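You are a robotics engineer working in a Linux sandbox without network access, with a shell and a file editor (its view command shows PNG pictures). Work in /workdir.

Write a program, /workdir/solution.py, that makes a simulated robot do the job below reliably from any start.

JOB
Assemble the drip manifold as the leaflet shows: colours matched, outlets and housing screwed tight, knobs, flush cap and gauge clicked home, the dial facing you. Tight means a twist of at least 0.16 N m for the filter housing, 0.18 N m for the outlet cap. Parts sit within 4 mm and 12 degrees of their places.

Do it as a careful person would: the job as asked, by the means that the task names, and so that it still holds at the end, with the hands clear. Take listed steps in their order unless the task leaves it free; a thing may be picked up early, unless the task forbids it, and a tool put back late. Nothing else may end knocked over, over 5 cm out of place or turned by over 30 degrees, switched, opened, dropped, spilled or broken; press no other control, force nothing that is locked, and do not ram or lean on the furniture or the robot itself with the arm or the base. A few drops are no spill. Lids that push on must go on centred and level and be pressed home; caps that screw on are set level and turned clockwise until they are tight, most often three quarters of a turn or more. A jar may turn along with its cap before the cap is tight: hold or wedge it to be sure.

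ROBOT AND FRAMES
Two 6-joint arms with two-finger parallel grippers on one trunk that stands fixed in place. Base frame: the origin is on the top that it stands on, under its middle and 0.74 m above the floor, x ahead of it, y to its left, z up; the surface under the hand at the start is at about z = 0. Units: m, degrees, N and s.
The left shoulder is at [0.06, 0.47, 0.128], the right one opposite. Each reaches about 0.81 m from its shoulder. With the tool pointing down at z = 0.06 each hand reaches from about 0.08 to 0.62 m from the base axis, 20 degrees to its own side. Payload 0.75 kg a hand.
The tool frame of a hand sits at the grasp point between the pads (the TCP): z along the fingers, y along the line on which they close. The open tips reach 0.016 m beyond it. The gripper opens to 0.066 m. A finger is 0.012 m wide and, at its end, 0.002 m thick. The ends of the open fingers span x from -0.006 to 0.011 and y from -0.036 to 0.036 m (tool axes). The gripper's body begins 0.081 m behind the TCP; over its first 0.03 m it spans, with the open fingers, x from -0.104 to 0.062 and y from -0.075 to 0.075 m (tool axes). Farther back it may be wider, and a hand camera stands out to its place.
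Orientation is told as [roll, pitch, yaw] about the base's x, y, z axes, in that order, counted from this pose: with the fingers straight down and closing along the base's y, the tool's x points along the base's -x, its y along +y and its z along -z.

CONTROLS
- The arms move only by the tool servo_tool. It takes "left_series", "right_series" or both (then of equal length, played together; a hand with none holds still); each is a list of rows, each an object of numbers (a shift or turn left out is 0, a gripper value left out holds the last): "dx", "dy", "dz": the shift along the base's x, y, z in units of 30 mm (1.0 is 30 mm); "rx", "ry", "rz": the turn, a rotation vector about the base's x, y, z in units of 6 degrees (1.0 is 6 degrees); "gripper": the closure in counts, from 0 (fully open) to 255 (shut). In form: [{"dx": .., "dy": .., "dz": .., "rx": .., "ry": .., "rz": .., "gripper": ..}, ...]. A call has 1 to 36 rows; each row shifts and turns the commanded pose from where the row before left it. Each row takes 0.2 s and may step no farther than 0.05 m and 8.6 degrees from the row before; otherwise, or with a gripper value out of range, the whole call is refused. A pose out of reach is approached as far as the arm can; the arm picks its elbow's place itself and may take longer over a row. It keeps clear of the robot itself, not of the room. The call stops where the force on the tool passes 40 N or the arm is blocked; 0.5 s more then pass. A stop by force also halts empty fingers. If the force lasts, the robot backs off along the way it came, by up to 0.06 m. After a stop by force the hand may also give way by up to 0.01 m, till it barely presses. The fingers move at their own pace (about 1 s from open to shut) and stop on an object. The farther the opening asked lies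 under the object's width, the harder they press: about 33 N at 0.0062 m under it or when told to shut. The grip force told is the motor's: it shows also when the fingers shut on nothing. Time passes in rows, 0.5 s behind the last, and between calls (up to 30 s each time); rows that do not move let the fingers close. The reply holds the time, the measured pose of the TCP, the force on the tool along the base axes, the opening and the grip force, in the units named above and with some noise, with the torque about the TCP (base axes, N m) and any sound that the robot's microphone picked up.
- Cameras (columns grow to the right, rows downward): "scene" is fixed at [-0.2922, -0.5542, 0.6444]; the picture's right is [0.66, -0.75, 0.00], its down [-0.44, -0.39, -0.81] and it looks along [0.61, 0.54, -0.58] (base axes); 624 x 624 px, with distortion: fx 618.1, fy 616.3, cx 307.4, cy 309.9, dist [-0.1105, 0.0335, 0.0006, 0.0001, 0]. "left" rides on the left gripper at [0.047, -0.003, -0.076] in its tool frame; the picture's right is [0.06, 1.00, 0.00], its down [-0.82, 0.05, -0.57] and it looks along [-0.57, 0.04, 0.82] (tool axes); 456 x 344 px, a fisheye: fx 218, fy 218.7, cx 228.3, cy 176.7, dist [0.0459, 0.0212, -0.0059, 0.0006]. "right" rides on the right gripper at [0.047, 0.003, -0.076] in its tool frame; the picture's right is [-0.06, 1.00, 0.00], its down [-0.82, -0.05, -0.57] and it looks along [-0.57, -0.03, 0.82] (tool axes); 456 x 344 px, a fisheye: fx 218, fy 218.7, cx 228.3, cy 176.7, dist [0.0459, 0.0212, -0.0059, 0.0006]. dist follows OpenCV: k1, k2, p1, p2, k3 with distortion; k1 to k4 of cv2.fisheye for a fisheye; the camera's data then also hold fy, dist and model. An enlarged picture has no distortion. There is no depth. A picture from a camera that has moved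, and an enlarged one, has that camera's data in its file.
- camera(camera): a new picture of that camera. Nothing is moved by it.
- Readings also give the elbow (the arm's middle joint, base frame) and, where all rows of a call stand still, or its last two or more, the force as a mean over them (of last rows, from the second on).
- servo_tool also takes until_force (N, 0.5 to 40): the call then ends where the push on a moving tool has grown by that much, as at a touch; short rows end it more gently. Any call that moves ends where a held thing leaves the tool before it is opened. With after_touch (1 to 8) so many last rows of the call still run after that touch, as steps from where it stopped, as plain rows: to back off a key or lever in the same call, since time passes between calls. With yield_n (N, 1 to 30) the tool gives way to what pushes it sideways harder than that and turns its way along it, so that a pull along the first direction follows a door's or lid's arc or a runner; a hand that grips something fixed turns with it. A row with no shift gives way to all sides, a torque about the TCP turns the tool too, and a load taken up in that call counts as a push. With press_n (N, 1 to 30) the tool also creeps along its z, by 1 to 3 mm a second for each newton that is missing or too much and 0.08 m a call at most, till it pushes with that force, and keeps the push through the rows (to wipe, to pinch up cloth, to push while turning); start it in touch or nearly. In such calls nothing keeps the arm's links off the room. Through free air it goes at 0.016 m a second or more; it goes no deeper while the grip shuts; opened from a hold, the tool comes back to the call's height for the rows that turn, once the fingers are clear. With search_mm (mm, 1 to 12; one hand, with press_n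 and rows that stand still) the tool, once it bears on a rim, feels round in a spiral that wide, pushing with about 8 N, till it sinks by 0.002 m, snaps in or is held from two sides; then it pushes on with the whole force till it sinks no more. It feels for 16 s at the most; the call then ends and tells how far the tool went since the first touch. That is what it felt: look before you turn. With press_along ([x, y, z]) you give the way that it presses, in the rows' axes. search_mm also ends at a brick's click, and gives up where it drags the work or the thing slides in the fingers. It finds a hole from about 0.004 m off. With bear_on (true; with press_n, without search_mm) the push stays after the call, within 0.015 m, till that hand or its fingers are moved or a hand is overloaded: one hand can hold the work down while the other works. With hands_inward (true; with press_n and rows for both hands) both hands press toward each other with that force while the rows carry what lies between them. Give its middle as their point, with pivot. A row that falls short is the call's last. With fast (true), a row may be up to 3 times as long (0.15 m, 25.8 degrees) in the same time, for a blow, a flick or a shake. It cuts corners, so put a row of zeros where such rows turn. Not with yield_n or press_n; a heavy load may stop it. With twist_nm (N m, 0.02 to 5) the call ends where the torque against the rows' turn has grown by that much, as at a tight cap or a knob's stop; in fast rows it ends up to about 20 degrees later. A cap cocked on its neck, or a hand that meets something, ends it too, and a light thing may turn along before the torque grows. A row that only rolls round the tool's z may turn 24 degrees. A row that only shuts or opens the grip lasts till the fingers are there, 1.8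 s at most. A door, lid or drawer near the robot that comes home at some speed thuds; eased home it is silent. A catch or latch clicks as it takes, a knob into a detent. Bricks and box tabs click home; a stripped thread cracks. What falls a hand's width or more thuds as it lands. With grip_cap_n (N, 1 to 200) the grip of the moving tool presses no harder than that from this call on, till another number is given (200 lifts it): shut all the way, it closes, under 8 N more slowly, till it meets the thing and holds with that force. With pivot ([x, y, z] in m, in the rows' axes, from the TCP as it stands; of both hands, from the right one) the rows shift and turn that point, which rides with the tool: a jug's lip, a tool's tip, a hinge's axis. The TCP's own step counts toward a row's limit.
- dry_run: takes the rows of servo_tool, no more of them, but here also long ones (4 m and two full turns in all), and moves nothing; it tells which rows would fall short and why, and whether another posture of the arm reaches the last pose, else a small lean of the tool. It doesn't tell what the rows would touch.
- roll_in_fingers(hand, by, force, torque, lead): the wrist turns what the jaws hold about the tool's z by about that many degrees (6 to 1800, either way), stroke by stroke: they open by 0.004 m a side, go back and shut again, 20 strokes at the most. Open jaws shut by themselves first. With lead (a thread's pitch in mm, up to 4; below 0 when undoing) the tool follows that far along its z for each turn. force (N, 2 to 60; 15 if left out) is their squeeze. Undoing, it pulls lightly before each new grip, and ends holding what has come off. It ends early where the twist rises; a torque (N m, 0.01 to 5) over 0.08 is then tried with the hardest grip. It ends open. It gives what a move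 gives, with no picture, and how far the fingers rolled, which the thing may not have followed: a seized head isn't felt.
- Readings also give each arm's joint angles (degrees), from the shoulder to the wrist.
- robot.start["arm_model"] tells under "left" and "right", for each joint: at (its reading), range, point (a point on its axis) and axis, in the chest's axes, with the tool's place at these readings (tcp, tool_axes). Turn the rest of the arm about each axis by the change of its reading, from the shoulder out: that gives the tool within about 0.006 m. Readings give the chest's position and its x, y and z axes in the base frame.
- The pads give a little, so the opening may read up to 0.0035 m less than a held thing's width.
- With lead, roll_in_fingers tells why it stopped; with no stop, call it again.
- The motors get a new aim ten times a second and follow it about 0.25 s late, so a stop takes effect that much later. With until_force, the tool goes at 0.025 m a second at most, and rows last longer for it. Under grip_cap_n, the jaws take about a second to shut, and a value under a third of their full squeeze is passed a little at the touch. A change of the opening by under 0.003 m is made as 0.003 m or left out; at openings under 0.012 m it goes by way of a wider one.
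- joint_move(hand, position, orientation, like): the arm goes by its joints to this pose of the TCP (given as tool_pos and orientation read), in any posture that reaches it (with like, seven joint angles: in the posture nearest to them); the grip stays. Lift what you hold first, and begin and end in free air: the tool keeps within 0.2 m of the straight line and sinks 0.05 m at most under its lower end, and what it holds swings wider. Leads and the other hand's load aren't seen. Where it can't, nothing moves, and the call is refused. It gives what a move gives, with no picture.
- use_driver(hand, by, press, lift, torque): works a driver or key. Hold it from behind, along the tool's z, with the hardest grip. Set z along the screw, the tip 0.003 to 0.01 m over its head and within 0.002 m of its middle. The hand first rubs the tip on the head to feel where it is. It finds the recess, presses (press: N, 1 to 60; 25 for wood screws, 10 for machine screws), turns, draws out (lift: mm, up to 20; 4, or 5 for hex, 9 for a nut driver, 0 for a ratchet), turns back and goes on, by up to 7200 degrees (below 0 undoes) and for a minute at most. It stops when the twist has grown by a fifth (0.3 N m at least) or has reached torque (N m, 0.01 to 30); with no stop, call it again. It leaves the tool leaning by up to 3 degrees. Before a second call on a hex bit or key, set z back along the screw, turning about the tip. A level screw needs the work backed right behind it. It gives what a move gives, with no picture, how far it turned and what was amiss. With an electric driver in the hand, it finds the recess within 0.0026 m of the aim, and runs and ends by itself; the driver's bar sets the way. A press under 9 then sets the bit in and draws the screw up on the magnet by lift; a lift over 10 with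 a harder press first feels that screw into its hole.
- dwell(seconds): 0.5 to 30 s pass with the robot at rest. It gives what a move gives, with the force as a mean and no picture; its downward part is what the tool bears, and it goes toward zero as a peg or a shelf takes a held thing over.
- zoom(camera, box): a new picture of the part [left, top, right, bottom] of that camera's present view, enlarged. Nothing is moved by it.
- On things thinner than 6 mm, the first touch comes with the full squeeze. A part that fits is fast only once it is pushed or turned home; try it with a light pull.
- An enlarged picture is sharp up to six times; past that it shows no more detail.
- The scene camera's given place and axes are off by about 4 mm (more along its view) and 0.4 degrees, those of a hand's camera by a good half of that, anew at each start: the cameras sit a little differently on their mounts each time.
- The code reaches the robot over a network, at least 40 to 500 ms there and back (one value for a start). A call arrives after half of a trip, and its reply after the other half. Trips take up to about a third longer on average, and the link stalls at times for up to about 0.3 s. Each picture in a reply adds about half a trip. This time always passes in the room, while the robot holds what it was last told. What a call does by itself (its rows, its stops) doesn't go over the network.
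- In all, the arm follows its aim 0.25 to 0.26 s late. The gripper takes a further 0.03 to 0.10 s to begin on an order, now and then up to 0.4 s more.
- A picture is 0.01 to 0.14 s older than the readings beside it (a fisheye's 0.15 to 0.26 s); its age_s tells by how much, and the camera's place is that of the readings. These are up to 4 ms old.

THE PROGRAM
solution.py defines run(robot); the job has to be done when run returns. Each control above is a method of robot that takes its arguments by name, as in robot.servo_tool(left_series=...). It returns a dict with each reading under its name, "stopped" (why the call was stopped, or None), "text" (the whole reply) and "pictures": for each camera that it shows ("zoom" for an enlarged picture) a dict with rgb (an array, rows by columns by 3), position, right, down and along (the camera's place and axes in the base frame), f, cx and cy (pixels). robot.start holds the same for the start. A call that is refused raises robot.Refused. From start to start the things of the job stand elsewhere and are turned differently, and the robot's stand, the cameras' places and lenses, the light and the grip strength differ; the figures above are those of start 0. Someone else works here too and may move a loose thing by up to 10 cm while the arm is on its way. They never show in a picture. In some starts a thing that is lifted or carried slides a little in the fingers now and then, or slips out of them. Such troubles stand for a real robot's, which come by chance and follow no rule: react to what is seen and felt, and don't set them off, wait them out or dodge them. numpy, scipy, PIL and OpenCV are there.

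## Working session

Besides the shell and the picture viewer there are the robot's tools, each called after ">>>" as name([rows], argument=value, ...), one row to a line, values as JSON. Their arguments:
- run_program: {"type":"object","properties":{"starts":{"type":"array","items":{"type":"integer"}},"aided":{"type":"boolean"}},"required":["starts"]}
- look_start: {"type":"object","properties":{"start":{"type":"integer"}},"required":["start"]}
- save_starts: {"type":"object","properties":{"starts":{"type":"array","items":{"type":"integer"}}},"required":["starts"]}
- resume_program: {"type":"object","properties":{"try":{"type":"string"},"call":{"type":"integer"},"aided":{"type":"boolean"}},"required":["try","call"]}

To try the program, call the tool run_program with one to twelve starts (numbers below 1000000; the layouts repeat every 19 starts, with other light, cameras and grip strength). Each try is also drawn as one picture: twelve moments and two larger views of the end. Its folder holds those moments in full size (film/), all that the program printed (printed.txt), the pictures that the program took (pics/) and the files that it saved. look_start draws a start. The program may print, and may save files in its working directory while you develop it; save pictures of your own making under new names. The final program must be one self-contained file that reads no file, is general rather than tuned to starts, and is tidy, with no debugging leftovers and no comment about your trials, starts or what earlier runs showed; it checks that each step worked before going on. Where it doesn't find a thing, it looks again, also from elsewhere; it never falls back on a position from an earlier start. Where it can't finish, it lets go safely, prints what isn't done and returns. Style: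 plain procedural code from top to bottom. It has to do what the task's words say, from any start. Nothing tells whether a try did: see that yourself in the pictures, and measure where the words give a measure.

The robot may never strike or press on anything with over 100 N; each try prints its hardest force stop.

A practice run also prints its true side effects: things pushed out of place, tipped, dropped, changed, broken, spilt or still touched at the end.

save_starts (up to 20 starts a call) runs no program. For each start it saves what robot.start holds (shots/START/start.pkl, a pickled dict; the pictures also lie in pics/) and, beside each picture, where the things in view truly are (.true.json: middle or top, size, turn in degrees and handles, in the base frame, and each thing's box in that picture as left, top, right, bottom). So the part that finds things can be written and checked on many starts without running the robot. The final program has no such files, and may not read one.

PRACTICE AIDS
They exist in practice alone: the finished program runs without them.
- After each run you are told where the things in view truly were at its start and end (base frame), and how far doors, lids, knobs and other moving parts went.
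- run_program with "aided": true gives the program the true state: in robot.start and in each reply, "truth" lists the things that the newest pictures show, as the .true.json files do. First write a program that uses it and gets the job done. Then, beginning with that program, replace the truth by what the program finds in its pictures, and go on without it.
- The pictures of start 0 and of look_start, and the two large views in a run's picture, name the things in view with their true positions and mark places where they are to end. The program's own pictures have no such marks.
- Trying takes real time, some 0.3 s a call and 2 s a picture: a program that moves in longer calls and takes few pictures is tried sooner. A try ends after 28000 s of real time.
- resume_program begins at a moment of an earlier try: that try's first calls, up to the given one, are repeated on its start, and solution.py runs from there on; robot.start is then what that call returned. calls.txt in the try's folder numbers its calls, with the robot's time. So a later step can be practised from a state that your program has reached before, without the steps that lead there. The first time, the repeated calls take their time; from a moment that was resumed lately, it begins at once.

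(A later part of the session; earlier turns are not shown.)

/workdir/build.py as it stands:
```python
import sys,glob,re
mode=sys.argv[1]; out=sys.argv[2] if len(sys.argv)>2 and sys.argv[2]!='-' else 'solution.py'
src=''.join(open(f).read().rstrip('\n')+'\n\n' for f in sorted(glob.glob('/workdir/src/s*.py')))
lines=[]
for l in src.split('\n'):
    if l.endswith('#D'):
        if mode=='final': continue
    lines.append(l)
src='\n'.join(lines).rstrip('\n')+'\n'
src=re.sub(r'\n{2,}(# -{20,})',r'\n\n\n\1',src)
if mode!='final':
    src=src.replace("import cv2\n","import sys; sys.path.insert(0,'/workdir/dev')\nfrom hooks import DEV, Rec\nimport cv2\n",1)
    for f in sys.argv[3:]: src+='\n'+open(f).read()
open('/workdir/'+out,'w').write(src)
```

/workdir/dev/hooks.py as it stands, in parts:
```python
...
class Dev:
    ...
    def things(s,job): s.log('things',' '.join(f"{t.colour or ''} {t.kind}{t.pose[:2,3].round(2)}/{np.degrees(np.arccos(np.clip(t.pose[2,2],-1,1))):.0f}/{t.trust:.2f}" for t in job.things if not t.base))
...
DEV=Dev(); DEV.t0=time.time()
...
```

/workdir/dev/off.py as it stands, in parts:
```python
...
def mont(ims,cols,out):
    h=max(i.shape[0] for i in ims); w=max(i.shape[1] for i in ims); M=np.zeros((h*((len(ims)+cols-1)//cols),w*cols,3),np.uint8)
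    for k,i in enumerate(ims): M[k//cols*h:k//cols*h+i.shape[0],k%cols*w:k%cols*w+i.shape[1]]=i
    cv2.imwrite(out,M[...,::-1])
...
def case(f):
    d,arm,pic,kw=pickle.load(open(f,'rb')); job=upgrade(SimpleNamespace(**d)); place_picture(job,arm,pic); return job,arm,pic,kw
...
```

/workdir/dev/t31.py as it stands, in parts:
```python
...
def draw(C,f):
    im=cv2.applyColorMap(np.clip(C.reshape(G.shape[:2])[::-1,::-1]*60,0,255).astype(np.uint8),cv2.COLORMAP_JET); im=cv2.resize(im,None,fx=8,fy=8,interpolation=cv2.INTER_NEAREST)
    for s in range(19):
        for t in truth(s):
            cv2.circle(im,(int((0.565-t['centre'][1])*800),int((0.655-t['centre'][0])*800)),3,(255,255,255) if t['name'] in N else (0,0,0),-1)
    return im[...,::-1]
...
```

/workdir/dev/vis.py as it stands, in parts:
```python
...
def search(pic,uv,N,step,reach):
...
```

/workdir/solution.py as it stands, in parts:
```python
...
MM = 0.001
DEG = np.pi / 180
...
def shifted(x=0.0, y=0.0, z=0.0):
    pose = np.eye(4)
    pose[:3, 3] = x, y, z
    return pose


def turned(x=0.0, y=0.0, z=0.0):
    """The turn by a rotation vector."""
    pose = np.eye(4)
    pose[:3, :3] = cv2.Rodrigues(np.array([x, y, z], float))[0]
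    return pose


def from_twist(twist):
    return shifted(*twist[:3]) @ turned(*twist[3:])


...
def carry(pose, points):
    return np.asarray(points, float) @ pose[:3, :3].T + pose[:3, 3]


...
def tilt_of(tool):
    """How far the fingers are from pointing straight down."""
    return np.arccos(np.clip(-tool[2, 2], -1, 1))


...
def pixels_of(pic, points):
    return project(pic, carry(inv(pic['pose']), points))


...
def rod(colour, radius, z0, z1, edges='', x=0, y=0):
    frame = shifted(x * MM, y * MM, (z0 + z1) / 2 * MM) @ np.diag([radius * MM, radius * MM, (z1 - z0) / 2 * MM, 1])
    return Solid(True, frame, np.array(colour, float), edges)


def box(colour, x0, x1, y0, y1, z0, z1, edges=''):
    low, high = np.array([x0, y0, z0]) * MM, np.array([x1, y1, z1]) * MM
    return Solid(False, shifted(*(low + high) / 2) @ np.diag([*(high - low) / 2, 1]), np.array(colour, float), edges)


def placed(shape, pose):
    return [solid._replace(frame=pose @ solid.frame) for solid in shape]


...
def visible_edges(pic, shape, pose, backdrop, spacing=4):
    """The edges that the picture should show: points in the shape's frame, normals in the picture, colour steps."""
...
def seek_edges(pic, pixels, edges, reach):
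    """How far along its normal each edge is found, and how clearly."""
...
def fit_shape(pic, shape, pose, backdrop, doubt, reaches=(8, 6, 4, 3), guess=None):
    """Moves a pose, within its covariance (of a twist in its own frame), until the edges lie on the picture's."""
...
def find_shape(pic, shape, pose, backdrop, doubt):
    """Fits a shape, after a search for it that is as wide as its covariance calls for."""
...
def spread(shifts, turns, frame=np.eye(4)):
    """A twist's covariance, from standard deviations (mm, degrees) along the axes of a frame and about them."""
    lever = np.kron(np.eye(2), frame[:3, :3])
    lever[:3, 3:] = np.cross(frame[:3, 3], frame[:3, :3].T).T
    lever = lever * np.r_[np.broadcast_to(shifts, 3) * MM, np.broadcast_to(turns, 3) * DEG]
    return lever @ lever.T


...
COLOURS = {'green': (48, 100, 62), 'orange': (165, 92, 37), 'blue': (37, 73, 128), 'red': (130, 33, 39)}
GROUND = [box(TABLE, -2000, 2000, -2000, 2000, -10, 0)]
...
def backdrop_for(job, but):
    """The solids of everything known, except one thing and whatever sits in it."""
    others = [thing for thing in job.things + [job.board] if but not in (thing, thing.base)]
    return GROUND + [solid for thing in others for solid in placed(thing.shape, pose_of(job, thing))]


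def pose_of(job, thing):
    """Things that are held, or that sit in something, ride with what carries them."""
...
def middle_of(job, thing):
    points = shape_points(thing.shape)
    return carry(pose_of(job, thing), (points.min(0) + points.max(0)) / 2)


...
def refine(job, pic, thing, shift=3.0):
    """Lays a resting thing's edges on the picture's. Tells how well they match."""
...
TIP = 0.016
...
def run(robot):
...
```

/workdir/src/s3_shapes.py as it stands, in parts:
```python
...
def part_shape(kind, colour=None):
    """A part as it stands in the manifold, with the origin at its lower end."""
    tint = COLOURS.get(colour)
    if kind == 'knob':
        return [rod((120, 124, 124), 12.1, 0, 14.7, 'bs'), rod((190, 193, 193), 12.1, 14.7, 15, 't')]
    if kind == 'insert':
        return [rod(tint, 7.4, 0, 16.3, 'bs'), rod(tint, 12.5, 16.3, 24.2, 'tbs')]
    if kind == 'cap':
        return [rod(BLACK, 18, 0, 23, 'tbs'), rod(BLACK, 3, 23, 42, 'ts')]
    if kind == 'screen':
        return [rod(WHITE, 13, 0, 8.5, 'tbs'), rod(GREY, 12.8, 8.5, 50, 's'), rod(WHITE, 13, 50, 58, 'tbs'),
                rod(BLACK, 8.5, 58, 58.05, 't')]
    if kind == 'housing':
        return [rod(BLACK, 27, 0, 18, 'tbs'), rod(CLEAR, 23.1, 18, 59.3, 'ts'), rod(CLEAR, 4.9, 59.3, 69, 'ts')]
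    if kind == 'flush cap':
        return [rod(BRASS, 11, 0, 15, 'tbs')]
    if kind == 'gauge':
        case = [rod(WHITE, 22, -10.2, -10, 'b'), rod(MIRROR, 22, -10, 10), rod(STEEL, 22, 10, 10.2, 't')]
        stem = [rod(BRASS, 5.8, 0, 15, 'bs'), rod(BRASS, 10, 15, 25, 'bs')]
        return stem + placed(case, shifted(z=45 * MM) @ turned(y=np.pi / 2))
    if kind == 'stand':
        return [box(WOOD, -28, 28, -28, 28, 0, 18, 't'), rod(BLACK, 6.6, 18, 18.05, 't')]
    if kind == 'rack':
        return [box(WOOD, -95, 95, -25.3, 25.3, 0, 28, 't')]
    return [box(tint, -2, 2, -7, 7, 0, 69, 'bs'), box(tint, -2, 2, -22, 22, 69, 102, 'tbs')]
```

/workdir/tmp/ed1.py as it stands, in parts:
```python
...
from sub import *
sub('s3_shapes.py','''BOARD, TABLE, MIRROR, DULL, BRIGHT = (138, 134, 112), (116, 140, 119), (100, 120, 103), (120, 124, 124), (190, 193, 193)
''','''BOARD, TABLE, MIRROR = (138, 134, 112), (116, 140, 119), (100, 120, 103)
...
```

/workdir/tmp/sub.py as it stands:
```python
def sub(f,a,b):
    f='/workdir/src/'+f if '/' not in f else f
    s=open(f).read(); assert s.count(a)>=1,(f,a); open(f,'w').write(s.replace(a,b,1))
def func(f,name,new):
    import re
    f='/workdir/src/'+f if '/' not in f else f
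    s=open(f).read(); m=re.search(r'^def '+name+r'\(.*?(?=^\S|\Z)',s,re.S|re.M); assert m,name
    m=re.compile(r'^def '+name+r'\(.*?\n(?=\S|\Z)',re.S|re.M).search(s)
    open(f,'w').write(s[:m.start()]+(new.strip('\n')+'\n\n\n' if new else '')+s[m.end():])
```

View /workdir/tmp/m.png

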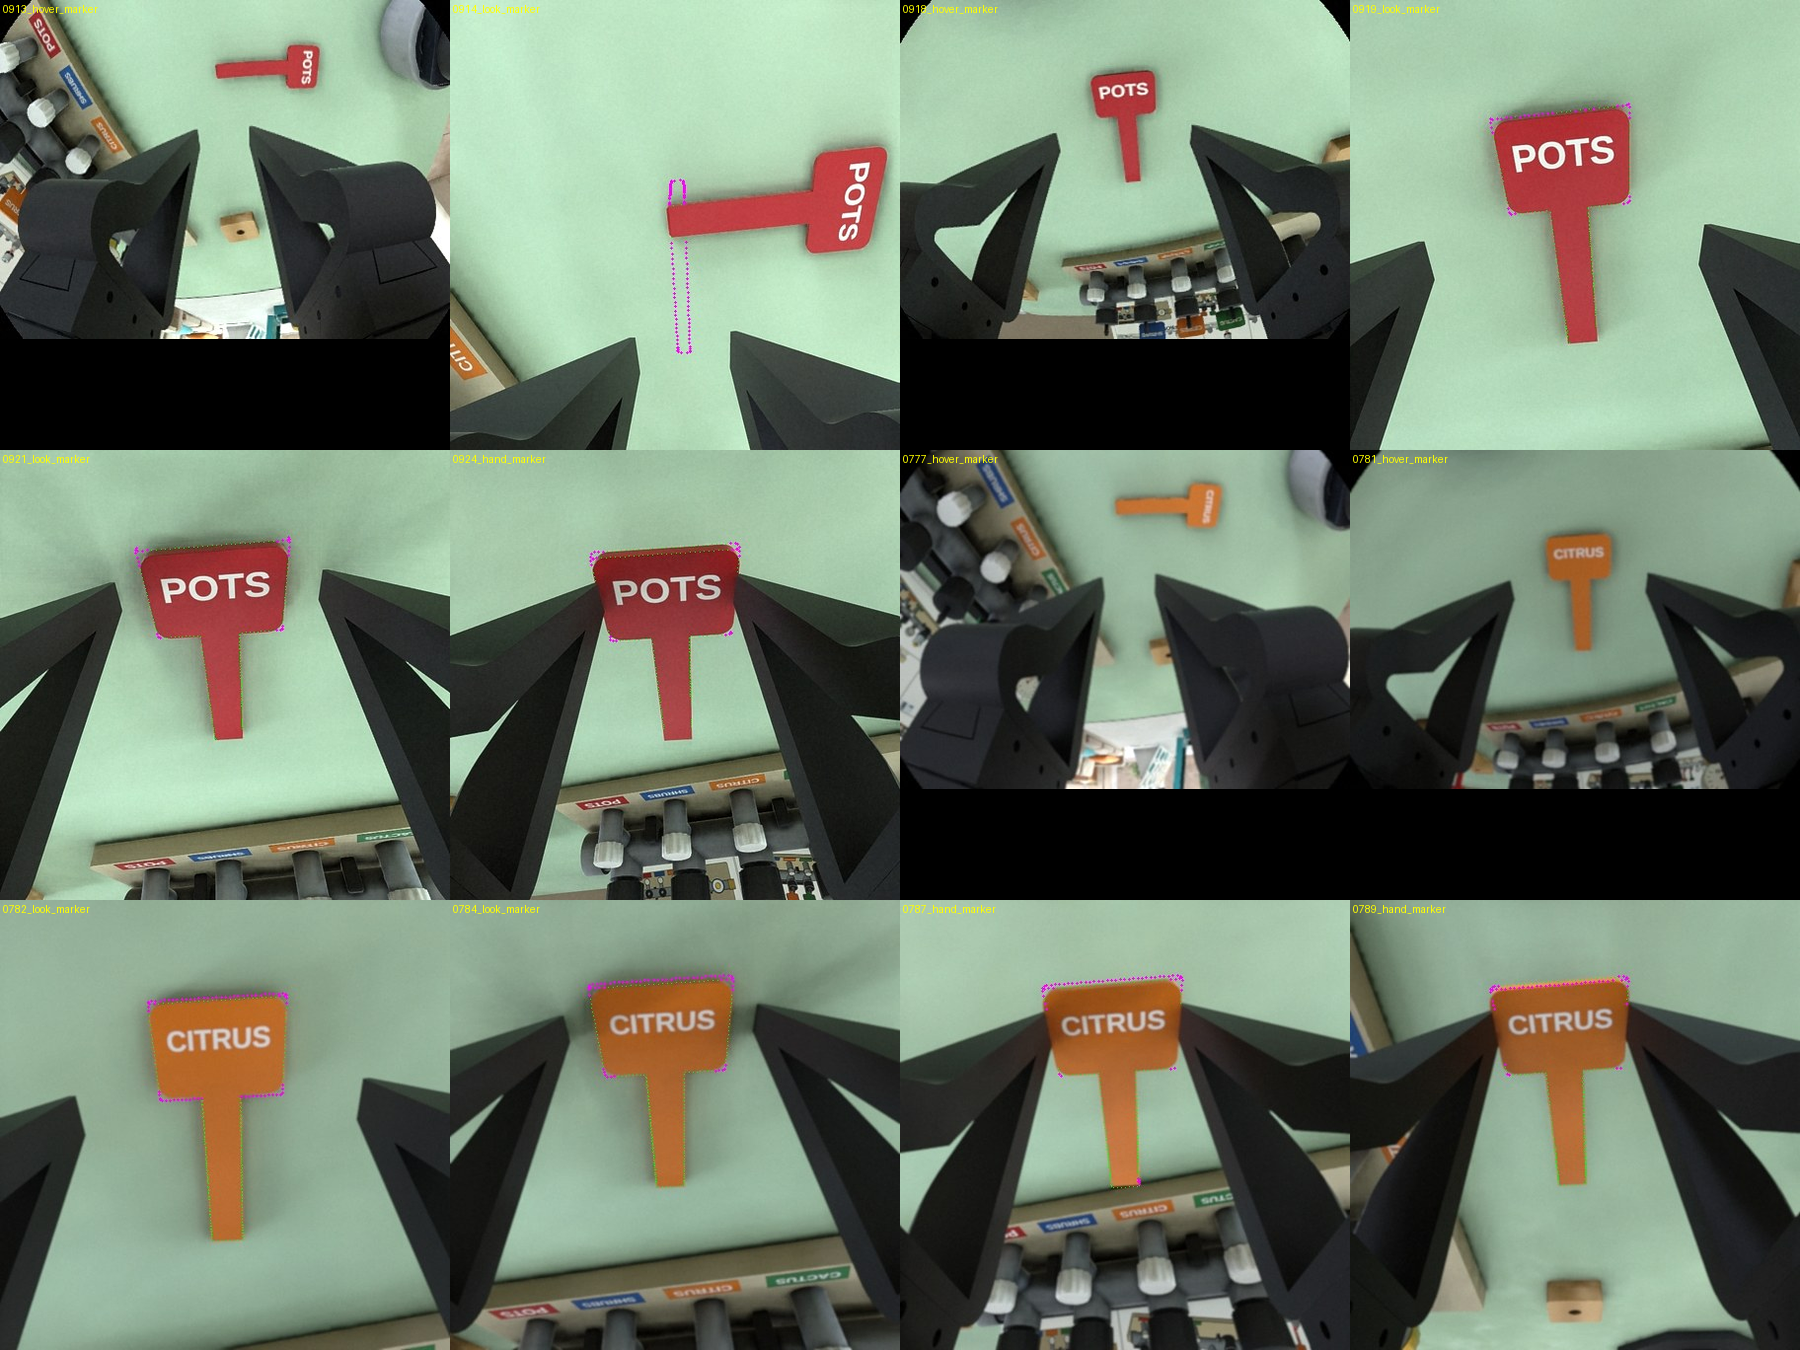

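```bash
cd /workdir; cat > dev/t44.py <<'E'
from off import *
import solution as S
def shape(tint,z0,z1,w,r,sw,t):
    corners=[rod(tint,r,-t,t,'tbs',-z,y) for z in (z0+r,z1-r) for y in (r-w,w-r)]
    return [box(tint,-t,t,-sw,sw,0,z0,'bs'),box(tint,-t,t,-w,w,z0+r,z1-r,'s'),box(tint,-t,t,r-w,w-r,z0,z1,'tb')]+placed(corners,turned(y=np.pi/2))
C=[]
for f in ['036_start43/cases/0919_look','036_start43/cases/0921_look','036_start44/cases/0782_look','036_start44/cases/0784_look','036_start43/cases/0934_look','036_start44/cases/0797_look']:
    job,arm,pic,kw=case('/workdir/runs/'+f+'_marker.pkl'); t=job.things[kw['i']]; refine(job,pic,t); C.append((job,pic,t))
def score(p,show=False):
    tot=[];ims=[]
    for job,pic,t in C:
        sh=shape(COLOURS[t.colour],*p); pose=pose_of(job,t); level=inv(pose)@shifted(*middle_of(job,t))
        fit=fit_shape(pic,sh,pose,GROUND,spread((3,3,1),(.5,.5,4),level),(6,4,3,3))
        e=visible_edges(pic,sh,fit.pose,GROUND); px=pixels_of(pic,carry(fit.pose,e.points)); o,c=seek_edges(pic,px,e,4)
        tot.append(np.mean(np.minimum(abs(o),2)[c>0.3]**2))
        if show: pic['_ovs']=[]; ims.append(DEV.draw(pic)); print((fit.pose[2,3]-pose[2,3])*1e3,fit.match)
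    if show: mont(ims,3,'/workdir/tmp/m.png')
    return np.mean(tot)
p=np.array([69,101.5,22,4,7,2.]); best=score(p)
for step in (1,.5,.25):
    for _ in range(2):
        for i in range(5):
            for s in (1,-1):
                q=p.copy(); q[i]+=s*step; v=score(q)
                if v<best: best,p=v,q
    print(p,best)
score(p,True)
E
cd dev; python t44.py
```

```text
[ 70.  101.5  22.    5.    7.    2. ] 0.35422939466509046
[ 69.  101.   22.    5.5   7.    2. ] 0.22586894938833132
[ 69.   100.75  22.     5.5    7.     2.  ] 0.2166260031571552
0.6297866551409332 0.9957081545064378
0.016845772751249415 1.0
0.8892377453485064 0.9528619528619529
0.40369493358741054 0.905511811023622
1.1919236744344812 1.0
1.4188706954258195 1.0
```

```bash
cd /workdir; cp -r src tmp/src_036; python - <<'E'
import sys; sys.path.insert(0,'/workdir/tmp')
from sub import *
sub('s3_shapes.py',"""    return [box(tint, -2, 2, -7, 7, 0, 69, 'bs'), box(tint, -2, 2, -22, 22, 69, 102, 'tbs')]""",
"""    flag = [box(tint, -2, 2, -22, 22, 74.5, 95.5, 's'), box(tint, -2, 2, -16.5, 16.5, 69, 101, 'tb')]
    corners = [rod(tint, 5.5, -2, 2, 'tbs', -z, y) for z in (74.5, 95.5) for y in (-16.5, 16.5)]
    return [box(tint, -2, 2, -7, 7, 0, 69, 'bs')] + flag + placed(corners, turned(y=np.pi / 2))""")
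E
python build.py dev solution.py exp/common.py; cat > dev/t45.py <<'E'
from off import *
import re
fs=sorted(glob.glob('/workdir/runs/03[36]_*/cases/*_hand_marker.pkl'))
ims=[]; prev=None; S={0:[],1:[]}; Z={0:[],1:[],2:[]}
for f in fs:
    job,arm,pic,kw=case(f); thing=arm.held; n=int(f.split('/')[-1][:4]); run=f.split('/')[-3]
    if arm.width>0.01: continue
    txt=open(f.rsplit('/',2)[0]+'/dev.txt').read()
    first='line up' not in ''.join(l for l in txt.split('\n') if l.startswith(f'#{n} '))
    if first: base=[thing.pose]*2; nominal=thing.pose
    out=[]
    for m in (0,1):
        pose=base[m]; doubt=spread((2,0.7,2),(0.3,2,0.3),inv(pose)@shifted(z=TIP)); bd=backdrop_for(job,thing)
        fit=find_shape(pic,thing.shape,pic['tool']@pose,bd,doubt) if m==0 else fit_shape(pic,thing.shape,pic['tool']@pose,bd,doubt,(32,24,16,12,8,6,4,3))
        new=pose@from_twist(fit.twist); d=(inv(nominal)@new)[:3,3]*1e3
        if not first: S[m].append(d-(inv(nominal)@base[m])[:3,3]*1e3)
        base[m]=new; out+=[d.round(1),round(fit.match,2)]
    # the height at the first touch after this picture
    L=[l for l in txt.split('\n') if l[:1]=='#' and n<int(l[1:].split()[0])<n+7 and re.search(r' (dip|scribbled) \[',l)]
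    z=None
    for a,b in zip(L,L[1:]):
        if 'scribbled' in b and 'dip' in a: z=float(re.search(r'\[(.*?)\]',a).group(1).split()[2]); break
    old=None
    if z and z>17 and not first:
        l=[l for l in txt.split('\n') if l.startswith(f'#{n} in hand')][0]; v=np.array([float(x) for x in re.search(r'\[(.*?)\]',l).group(1).split()])*np.r_[[MM]*3,[DEG]*3]
        oldp=from_twist(v)@inv(arm.grasp); zz=[z+((pic['tool']@b)[2,3]-(pic['tool']@oldp)[2,3])*1e3-24.8 for b in base]
        Z[2].append(z-24.8); Z[0].append(zz[0]); Z[1].append(zz[1]); old=(round(z-24.8,1),np.round(zz,1),(inv(nominal)@oldp)[:3,3]*1e3)
    print(run[2:],n,'L' if first else ' ',round(tilt_of(pic['tool'])/DEG),*out,old or '')
for m in S: print(m,np.median(abs(np.array(S[m])),0),np.percentile(abs(np.array(S[m])),90,0))
for m in Z: print(m,np.mean(Z[m]),np.std(Z[m]))
E
cd dev; python t45.py | sed 's/array//g; s/np.float64//g' | tail -75
```

```text
6_start36 808   6 [0.2 2.  0.2] 0.89 [0.2 2.  0.2] 0.89 
6_start36 829 L 4 [-1.   3.9  0.1] 0.7 [-1.1  3.9  0.1] 0.76 
6_start36 833   1 [-0.7  4.2  1.6] 0.95 [-0.7  4.2  1.5] 0.95 (-2.7, ([-1.8, -2. ]), ([0.25, 8.1 , 0.83]))
6_start36 845   3 [-0.7  2.9  2.4] 0.92 [-0.7  2.9  2.3] 0.92 (-3.8, ([-2.2, -2.4]), ([0.36, 7.86, 1.12]))
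6_start36 859   3 [-1.7  8.1  4.9] 0.84 [-1.7  8.1  4.7] 0.84 (-4.6, ([-3.5, -3.6]), ([-1.13,  8.64,  3.71]))
6_start36 874 L 5 [ 0.4 -4.5 -0.3] 1.0 [ 0.4 -4.5 -0.3] 1.0 
6_start36 928 L 0 [-0.3  0.8  0.2] 1.0 [-0.3  0.8  0.2] 1.0 
6_start36 932   1 [-0.4 -2.4  0.1] 0.9 [-0.4 -2.4  0.1] 0.9 
6_start39 717 L 22 [-0.6  2.8  1.1] 1.0 [-0.6  3.3  0.1] 0.96 
6_start39 721   21 [-0.8  1.9  1. ] 0.9 [-0.8  2.   0.9] 0.9 
6_start39 725   22 [-0.9  1.7  1.3] 0.97 [-0.9  1.7  1.2] 0.97 (-1.7, ([-1.8, -1.9]), ([-0.83,  1.66,  1.42]))
6_start39 744 L 4 [-0.5  2.3  2.2] 0.89 [-0.5  2.4  2.2] 0.89 
6_start39 748   0 [-0.2  3.6  2.1] 0.62 [-0.8  3.3  3.1] 0.75 (-1.6, ([0.7, 1.7]), ([-0.23,  0.17, -0.28]))
6_start39 759   1 [0.  2.2 2. ] 0.8 [-0.2  2.   3. ] 0.84 (-1.9, ([-0. ,  0.9]), ([-0.07,  1.77,  0.19]))
6_start39 779 L 4 [-0.3  0.5 -0.6] 0.96 [-0.6  2.1 -0.6] 1.0 
6_start39 783   0 [-0.   3.  -1.3] 0.89 [-0.1  3.  -1.4] 0.91 
6_start39 805 L 3 [-1.   2.5  0.5] 0.88 [-0.6  2.5 -0.2] 0.75 
6_start39 809   1 [-0.8  3.3  1.5] 0.8 [-0.5  3.8 -0.5] 0.83 
6_start40 729 L 37 [-0.2  3.8  0.6] 0.93 [-0.2  3.8  0.6] 0.93 
6_start40 733   36 [-0.3  2.   2.3] 0.96 [-0.3  2.   2.3] 0.96 (-2.2, ([-1.5, -1.5]), ([-0.28,  2.52,  1.59]))
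6_start40 754 L 22 [-0.3  2.5  0.8] 0.97 [-0.3  2.5  0.8] 0.97 
6_start40 758   21 [0.1 2.1 0.4] 0.79 [0.1 2.1 0.4] 0.8 
6_start40 762   23 [0.2 1.9 0.4] 0.74 [0.2 1.9 0.4] 0.74 (-3.7, ([-5.4, -5.4]), ([0.12, 0.96, 2.11]))
6_start40 780 L 9 [-1.1  1.6  0.3] 1.0 [-1.1  1.6  0.3] 1.0 
6_start40 784   6 [-1.1  1.1  0.7] 0.84 [-1.1  1.1  0.6] 0.83 (1.5, ([1., 1.]), ([-1.07,  0.87,  1.15]))
6_start40 803 L 5 [-1.   2.5  0.2] 0.92 [-1.   2.5  0.2] 0.91 
6_start40 807   1 [-0.9  3.1  1.3] 0.71 [-0.9  3.1  1.1] 0.75 
6_start40 811   2 [-1.2  2.9  1.6] 0.91 [-1.1  2.9  1.5] 0.82 (-1.8, ([-2.2, -2.3]), ([-1.61,  2.21,  1.93]))
6_start42 811 L 44 [-0.1  4.6  1. ] 0.9 [-0.1  4.6  1. ] 0.91 
6_start42 815   42 [-0.2  2.2  3.5] 0.97 [-0.2  2.2  3.5] 0.97 (-1.1, ([0.9, 0.9]), ([-0.2 ,  3.78,  1.59]))
6_start42 835 L 29 [0.2 3.2 0.7] 0.94 [0.2 3.2 0.8] 0.95 
6_start42 839   29 [0.1 1.7 2.2] 0.78 [0.  1.8 2. ] 0.7 (-2.2, ([-0.5, -0.7]), ([0.04, 2.73, 0.52]))
6_start42 859 L 15 [-0.5  2.1  0.4] 1.0 [-0.5  2.1  0.4] 1.0 
6_start42 863   15 [-0.5  2.   1.1] 0.81 [-0.5  2.   1.1] 0.83 
6_start42 895 L 5 [0.1 2.5 0.5] 0.97 [0.1 2.5 0.5] 0.97 
6_start42 899   1 [0.1 3.4 1.1] 0.82 [0.1 3.4 1.1] 0.82 (-2.9, ([-3.1, -3.1]), ([0.09, 3.17, 1.27]))
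6_start43 786 L 52 [-0.7  1.2  0.5] 0.86 [-0.7  1.2  0.5] 0.87 
6_start43 790   52 [-0.6  2.1  4.2] 0.99 [-0.6  2.1  4.2] 0.99 (-3.6, ([1.1, 1.1]), ([-0.69,  0.49, -0.55]))
6_start43 809 L 37 [-0.6  3.2  2.2] 0.93 [-0.6  3.2  2.2] 0.93 
6_start43 813   36 [-0.4  2.   3.1] 0.82 [-0.4  2.   3.1] 0.8 (-0.6, ([-0.1, -0.1]), ([-0.35,  2.45,  2.63]))
6_start43 833 L 23 [-0.5  2.7  0.7] 0.96 [-0.5  2.7  0.9] 0.97 
6_start43 837   21 [-0.5  1.8  2.1] 0.98 [-0.5  1.8  2.1] 0.98 
6_start43 841   23 [-0.5  1.5  2.7] 0.98 [-0.5  1.5  2.7] 0.98 
6_start43 862 L 9 [-0.9  5.   0.3] 0.88 [-0.9  5.   0.3] 0.86 
6_start43 866   6 [-1.2  2.4  0.2] 0.66 [-1.1  5.6  0.9] 0.8 (-1.3, ([-3.3, -2.6]), ([-1.17,  1.7 ,  2.13]))
6_start43 877   7 [-1.6  4.   0.1] 0.8 [-1.3 10.2  2.1] 0.82 (-2.3, ([-5. , -3.1]), ([-1.5 ,  3.73,  2.85]))
6_start43 890   6 [-1.9  4.2  0.3] 0.34 [-1.4  9.1  2. ] 0.37 (-4.0, ([-7.2, -5.6]), ([-1.93,  3.25,  3.49]))
6_start43 904 L 5 [ 0.2  0.5 -0. ] 0.32 [ 0.2  0.5 -0.1] 0.32 
6_start44 698 L 37 [0.3 2.5 0.5] 0.97 [0.3 2.5 0.5] 0.97 
6_start44 702   36 [0.3 1.4 0.9] 0.78 [0.3 1.3 1. ] 0.78 (-2.4, ([-1.3, -1.1]), ([ 0.32,  2.22, -0.26]))
6_start44 726 L 16 [ 0.2 -0.3 -0. ] 1.0 [ 0.2 -0.3 -0. ] 0.98 
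6_start44 730   15 [ 0.1 -4.3 -0.1] 0.57 [ 0.  -4.4  0.1] 0.62 (-3.1, ([-3.1, -2.9]), ([ 0.  , -3.85, -0.13]))
6_start44 741   15 [ 0.1 -6.6  3.2] 0.81 [ 0.1 -6.2  3.3] 0.89 (-1.8, ([1.5, 1.6]), ([ 0.09, -6.52, -0.12]))
6_start44 754   16 [-0.2 -6.   4.5] 0.58 [-0.2 -3.1  4.7] 0.64 (-5.8, ([-1.4, -1.1]), ([-0.1 , -5.9 ,  0.08]))
6_start44 768 L 16 [ 0.1  0.7 -0. ] 0.28 [ 0.1  0.7 -0. ] 0.28 
6_start44 825 L 5 [ 0.1  0.6 -0.1] 0.98 [ 0.1  0.6 -0.1] 0.98 
6_start44 829   0 [-0.   1.8 -0.7] 0.8 [ 0.   1.9 -0.7] 0.77 
6_start44 850 L 4 [-0.5  0.6 -0.7] 0.99 [-0.6  0.7 -0.1] 0.93 
6_start44 854   2 [-0.7  1.3 -0.3] 0.95 [-1.   1.2  0.1] 0.93 (4.7, ([3.4, 3.8]), ([-0.65, -1.33,  1.14]))
6_start44 864   1 [-0.9  0.7 -0.1] 0.75 [-1.1  0.7  0.2] 0.79 (4.7, ([2.3, 2.6]), ([-0.74,  2.81,  2.24]))
6_start50 750 L 22 [0.2 3.9 0.4] 0.96 [0.2 3.9 0.4] 0.93 
6_start50 754   20 [-0.1  2.6  1.9] 0.97 [-0.1  2.6  1.8] 0.96 (-2.5, ([-1.3, -1.3]), ([-0.03,  3.19,  0.72]))
6_start50 775 L 8 [0.5 2.  0.2] 0.95 [0.5 2.  0.3] 0.95 
6_start50 779   6 [0.5 1.9 2.2] 0.66 [0.5 2.  2.1] 0.7 
6_start50 783   5 [0.6 0.8 5.2] 0.82 [0.6 1.1 4.3] 0.87 
6_start50 803 L 6 [ 0.7  2.2 -0.4] 0.99 [ 0.7  2.1 -0.4] 0.99 
6_start50 807   0 [ 0.2  3.2 -0.1] 0.98 [0.6 3.2 0. ] 0.88 (1.1, ([1.3, 1.4]), ([ 0.18,  3.23, -0.24]))
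6_start50 811   1 [ 0.2  3.2 -0. ] 0.93 [0.3 3.2 0.1] 0.9 (1.1, ([1.9, 2. ]), ([ 0.39,  3.43, -0.77]))
6_start50 829 L 5 [0.3 5.2 1.8] 0.91 [0.3 5.2 1.8] 0.91 
6_start50 833   0 [0.3 4.6 2.2] 0.99 [0.3 4.6 2.2] 0.99 (-0.1, ([1.9, 1.9]), ([0.41, 5.17, 0.16]))
0 [0.16 1.03 0.59] [0.39 3.08 2.16]
1 [0.15 0.92 0.59] [0.41 3.29 2.06]
0 -0.9007669205761157 2.2270400391908955
1 -0.7256484429944517 2.150133483645919
2 -1.3293877551020414 2.185061908396083
```

```bash
cd /workdir; cat > dev/t46.py <<'E'
from off import *
ims=[]
for run,ns in (('036_start36',(829,833,845,859)),('036_start43',(862,866,877,890)),('036_start44',(726,730,741,754))):
    pose=None
    for n in ns:
        job,arm,pic,kw=case(f'/workdir/runs/{run}/cases/{n:04d}_hand_marker.pkl'); thing=arm.held
        if pose is None: pose=thing.pose
        doubt=spread((2,0.7,2),(0.3,2,0.3),inv(pose)@shifted(z=TIP)); bd=backdrop_for(job,thing)
        fit=fit_shape(pic,thing.shape,pic['tool']@pose,bd,doubt,(32,24,16,12,8,6,4,3)); pose=pose@from_twist(fit.twist)
        im=DEV.draw(pic); u,v=pixels_of(pic,carry(fit.pose,(0,-.007,0))).astype(int); u=np.clip(u,60,390); v=np.clip(v,40,250)
        ims.append(cv2.resize(im[v-40:v+200,u-60:u+60],None,fx=2.5,fy=2.5))
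mont(ims,6,'/workdir/tmp/m.png')
E
cd dev; python t46.py
```

```text
(no output)
```

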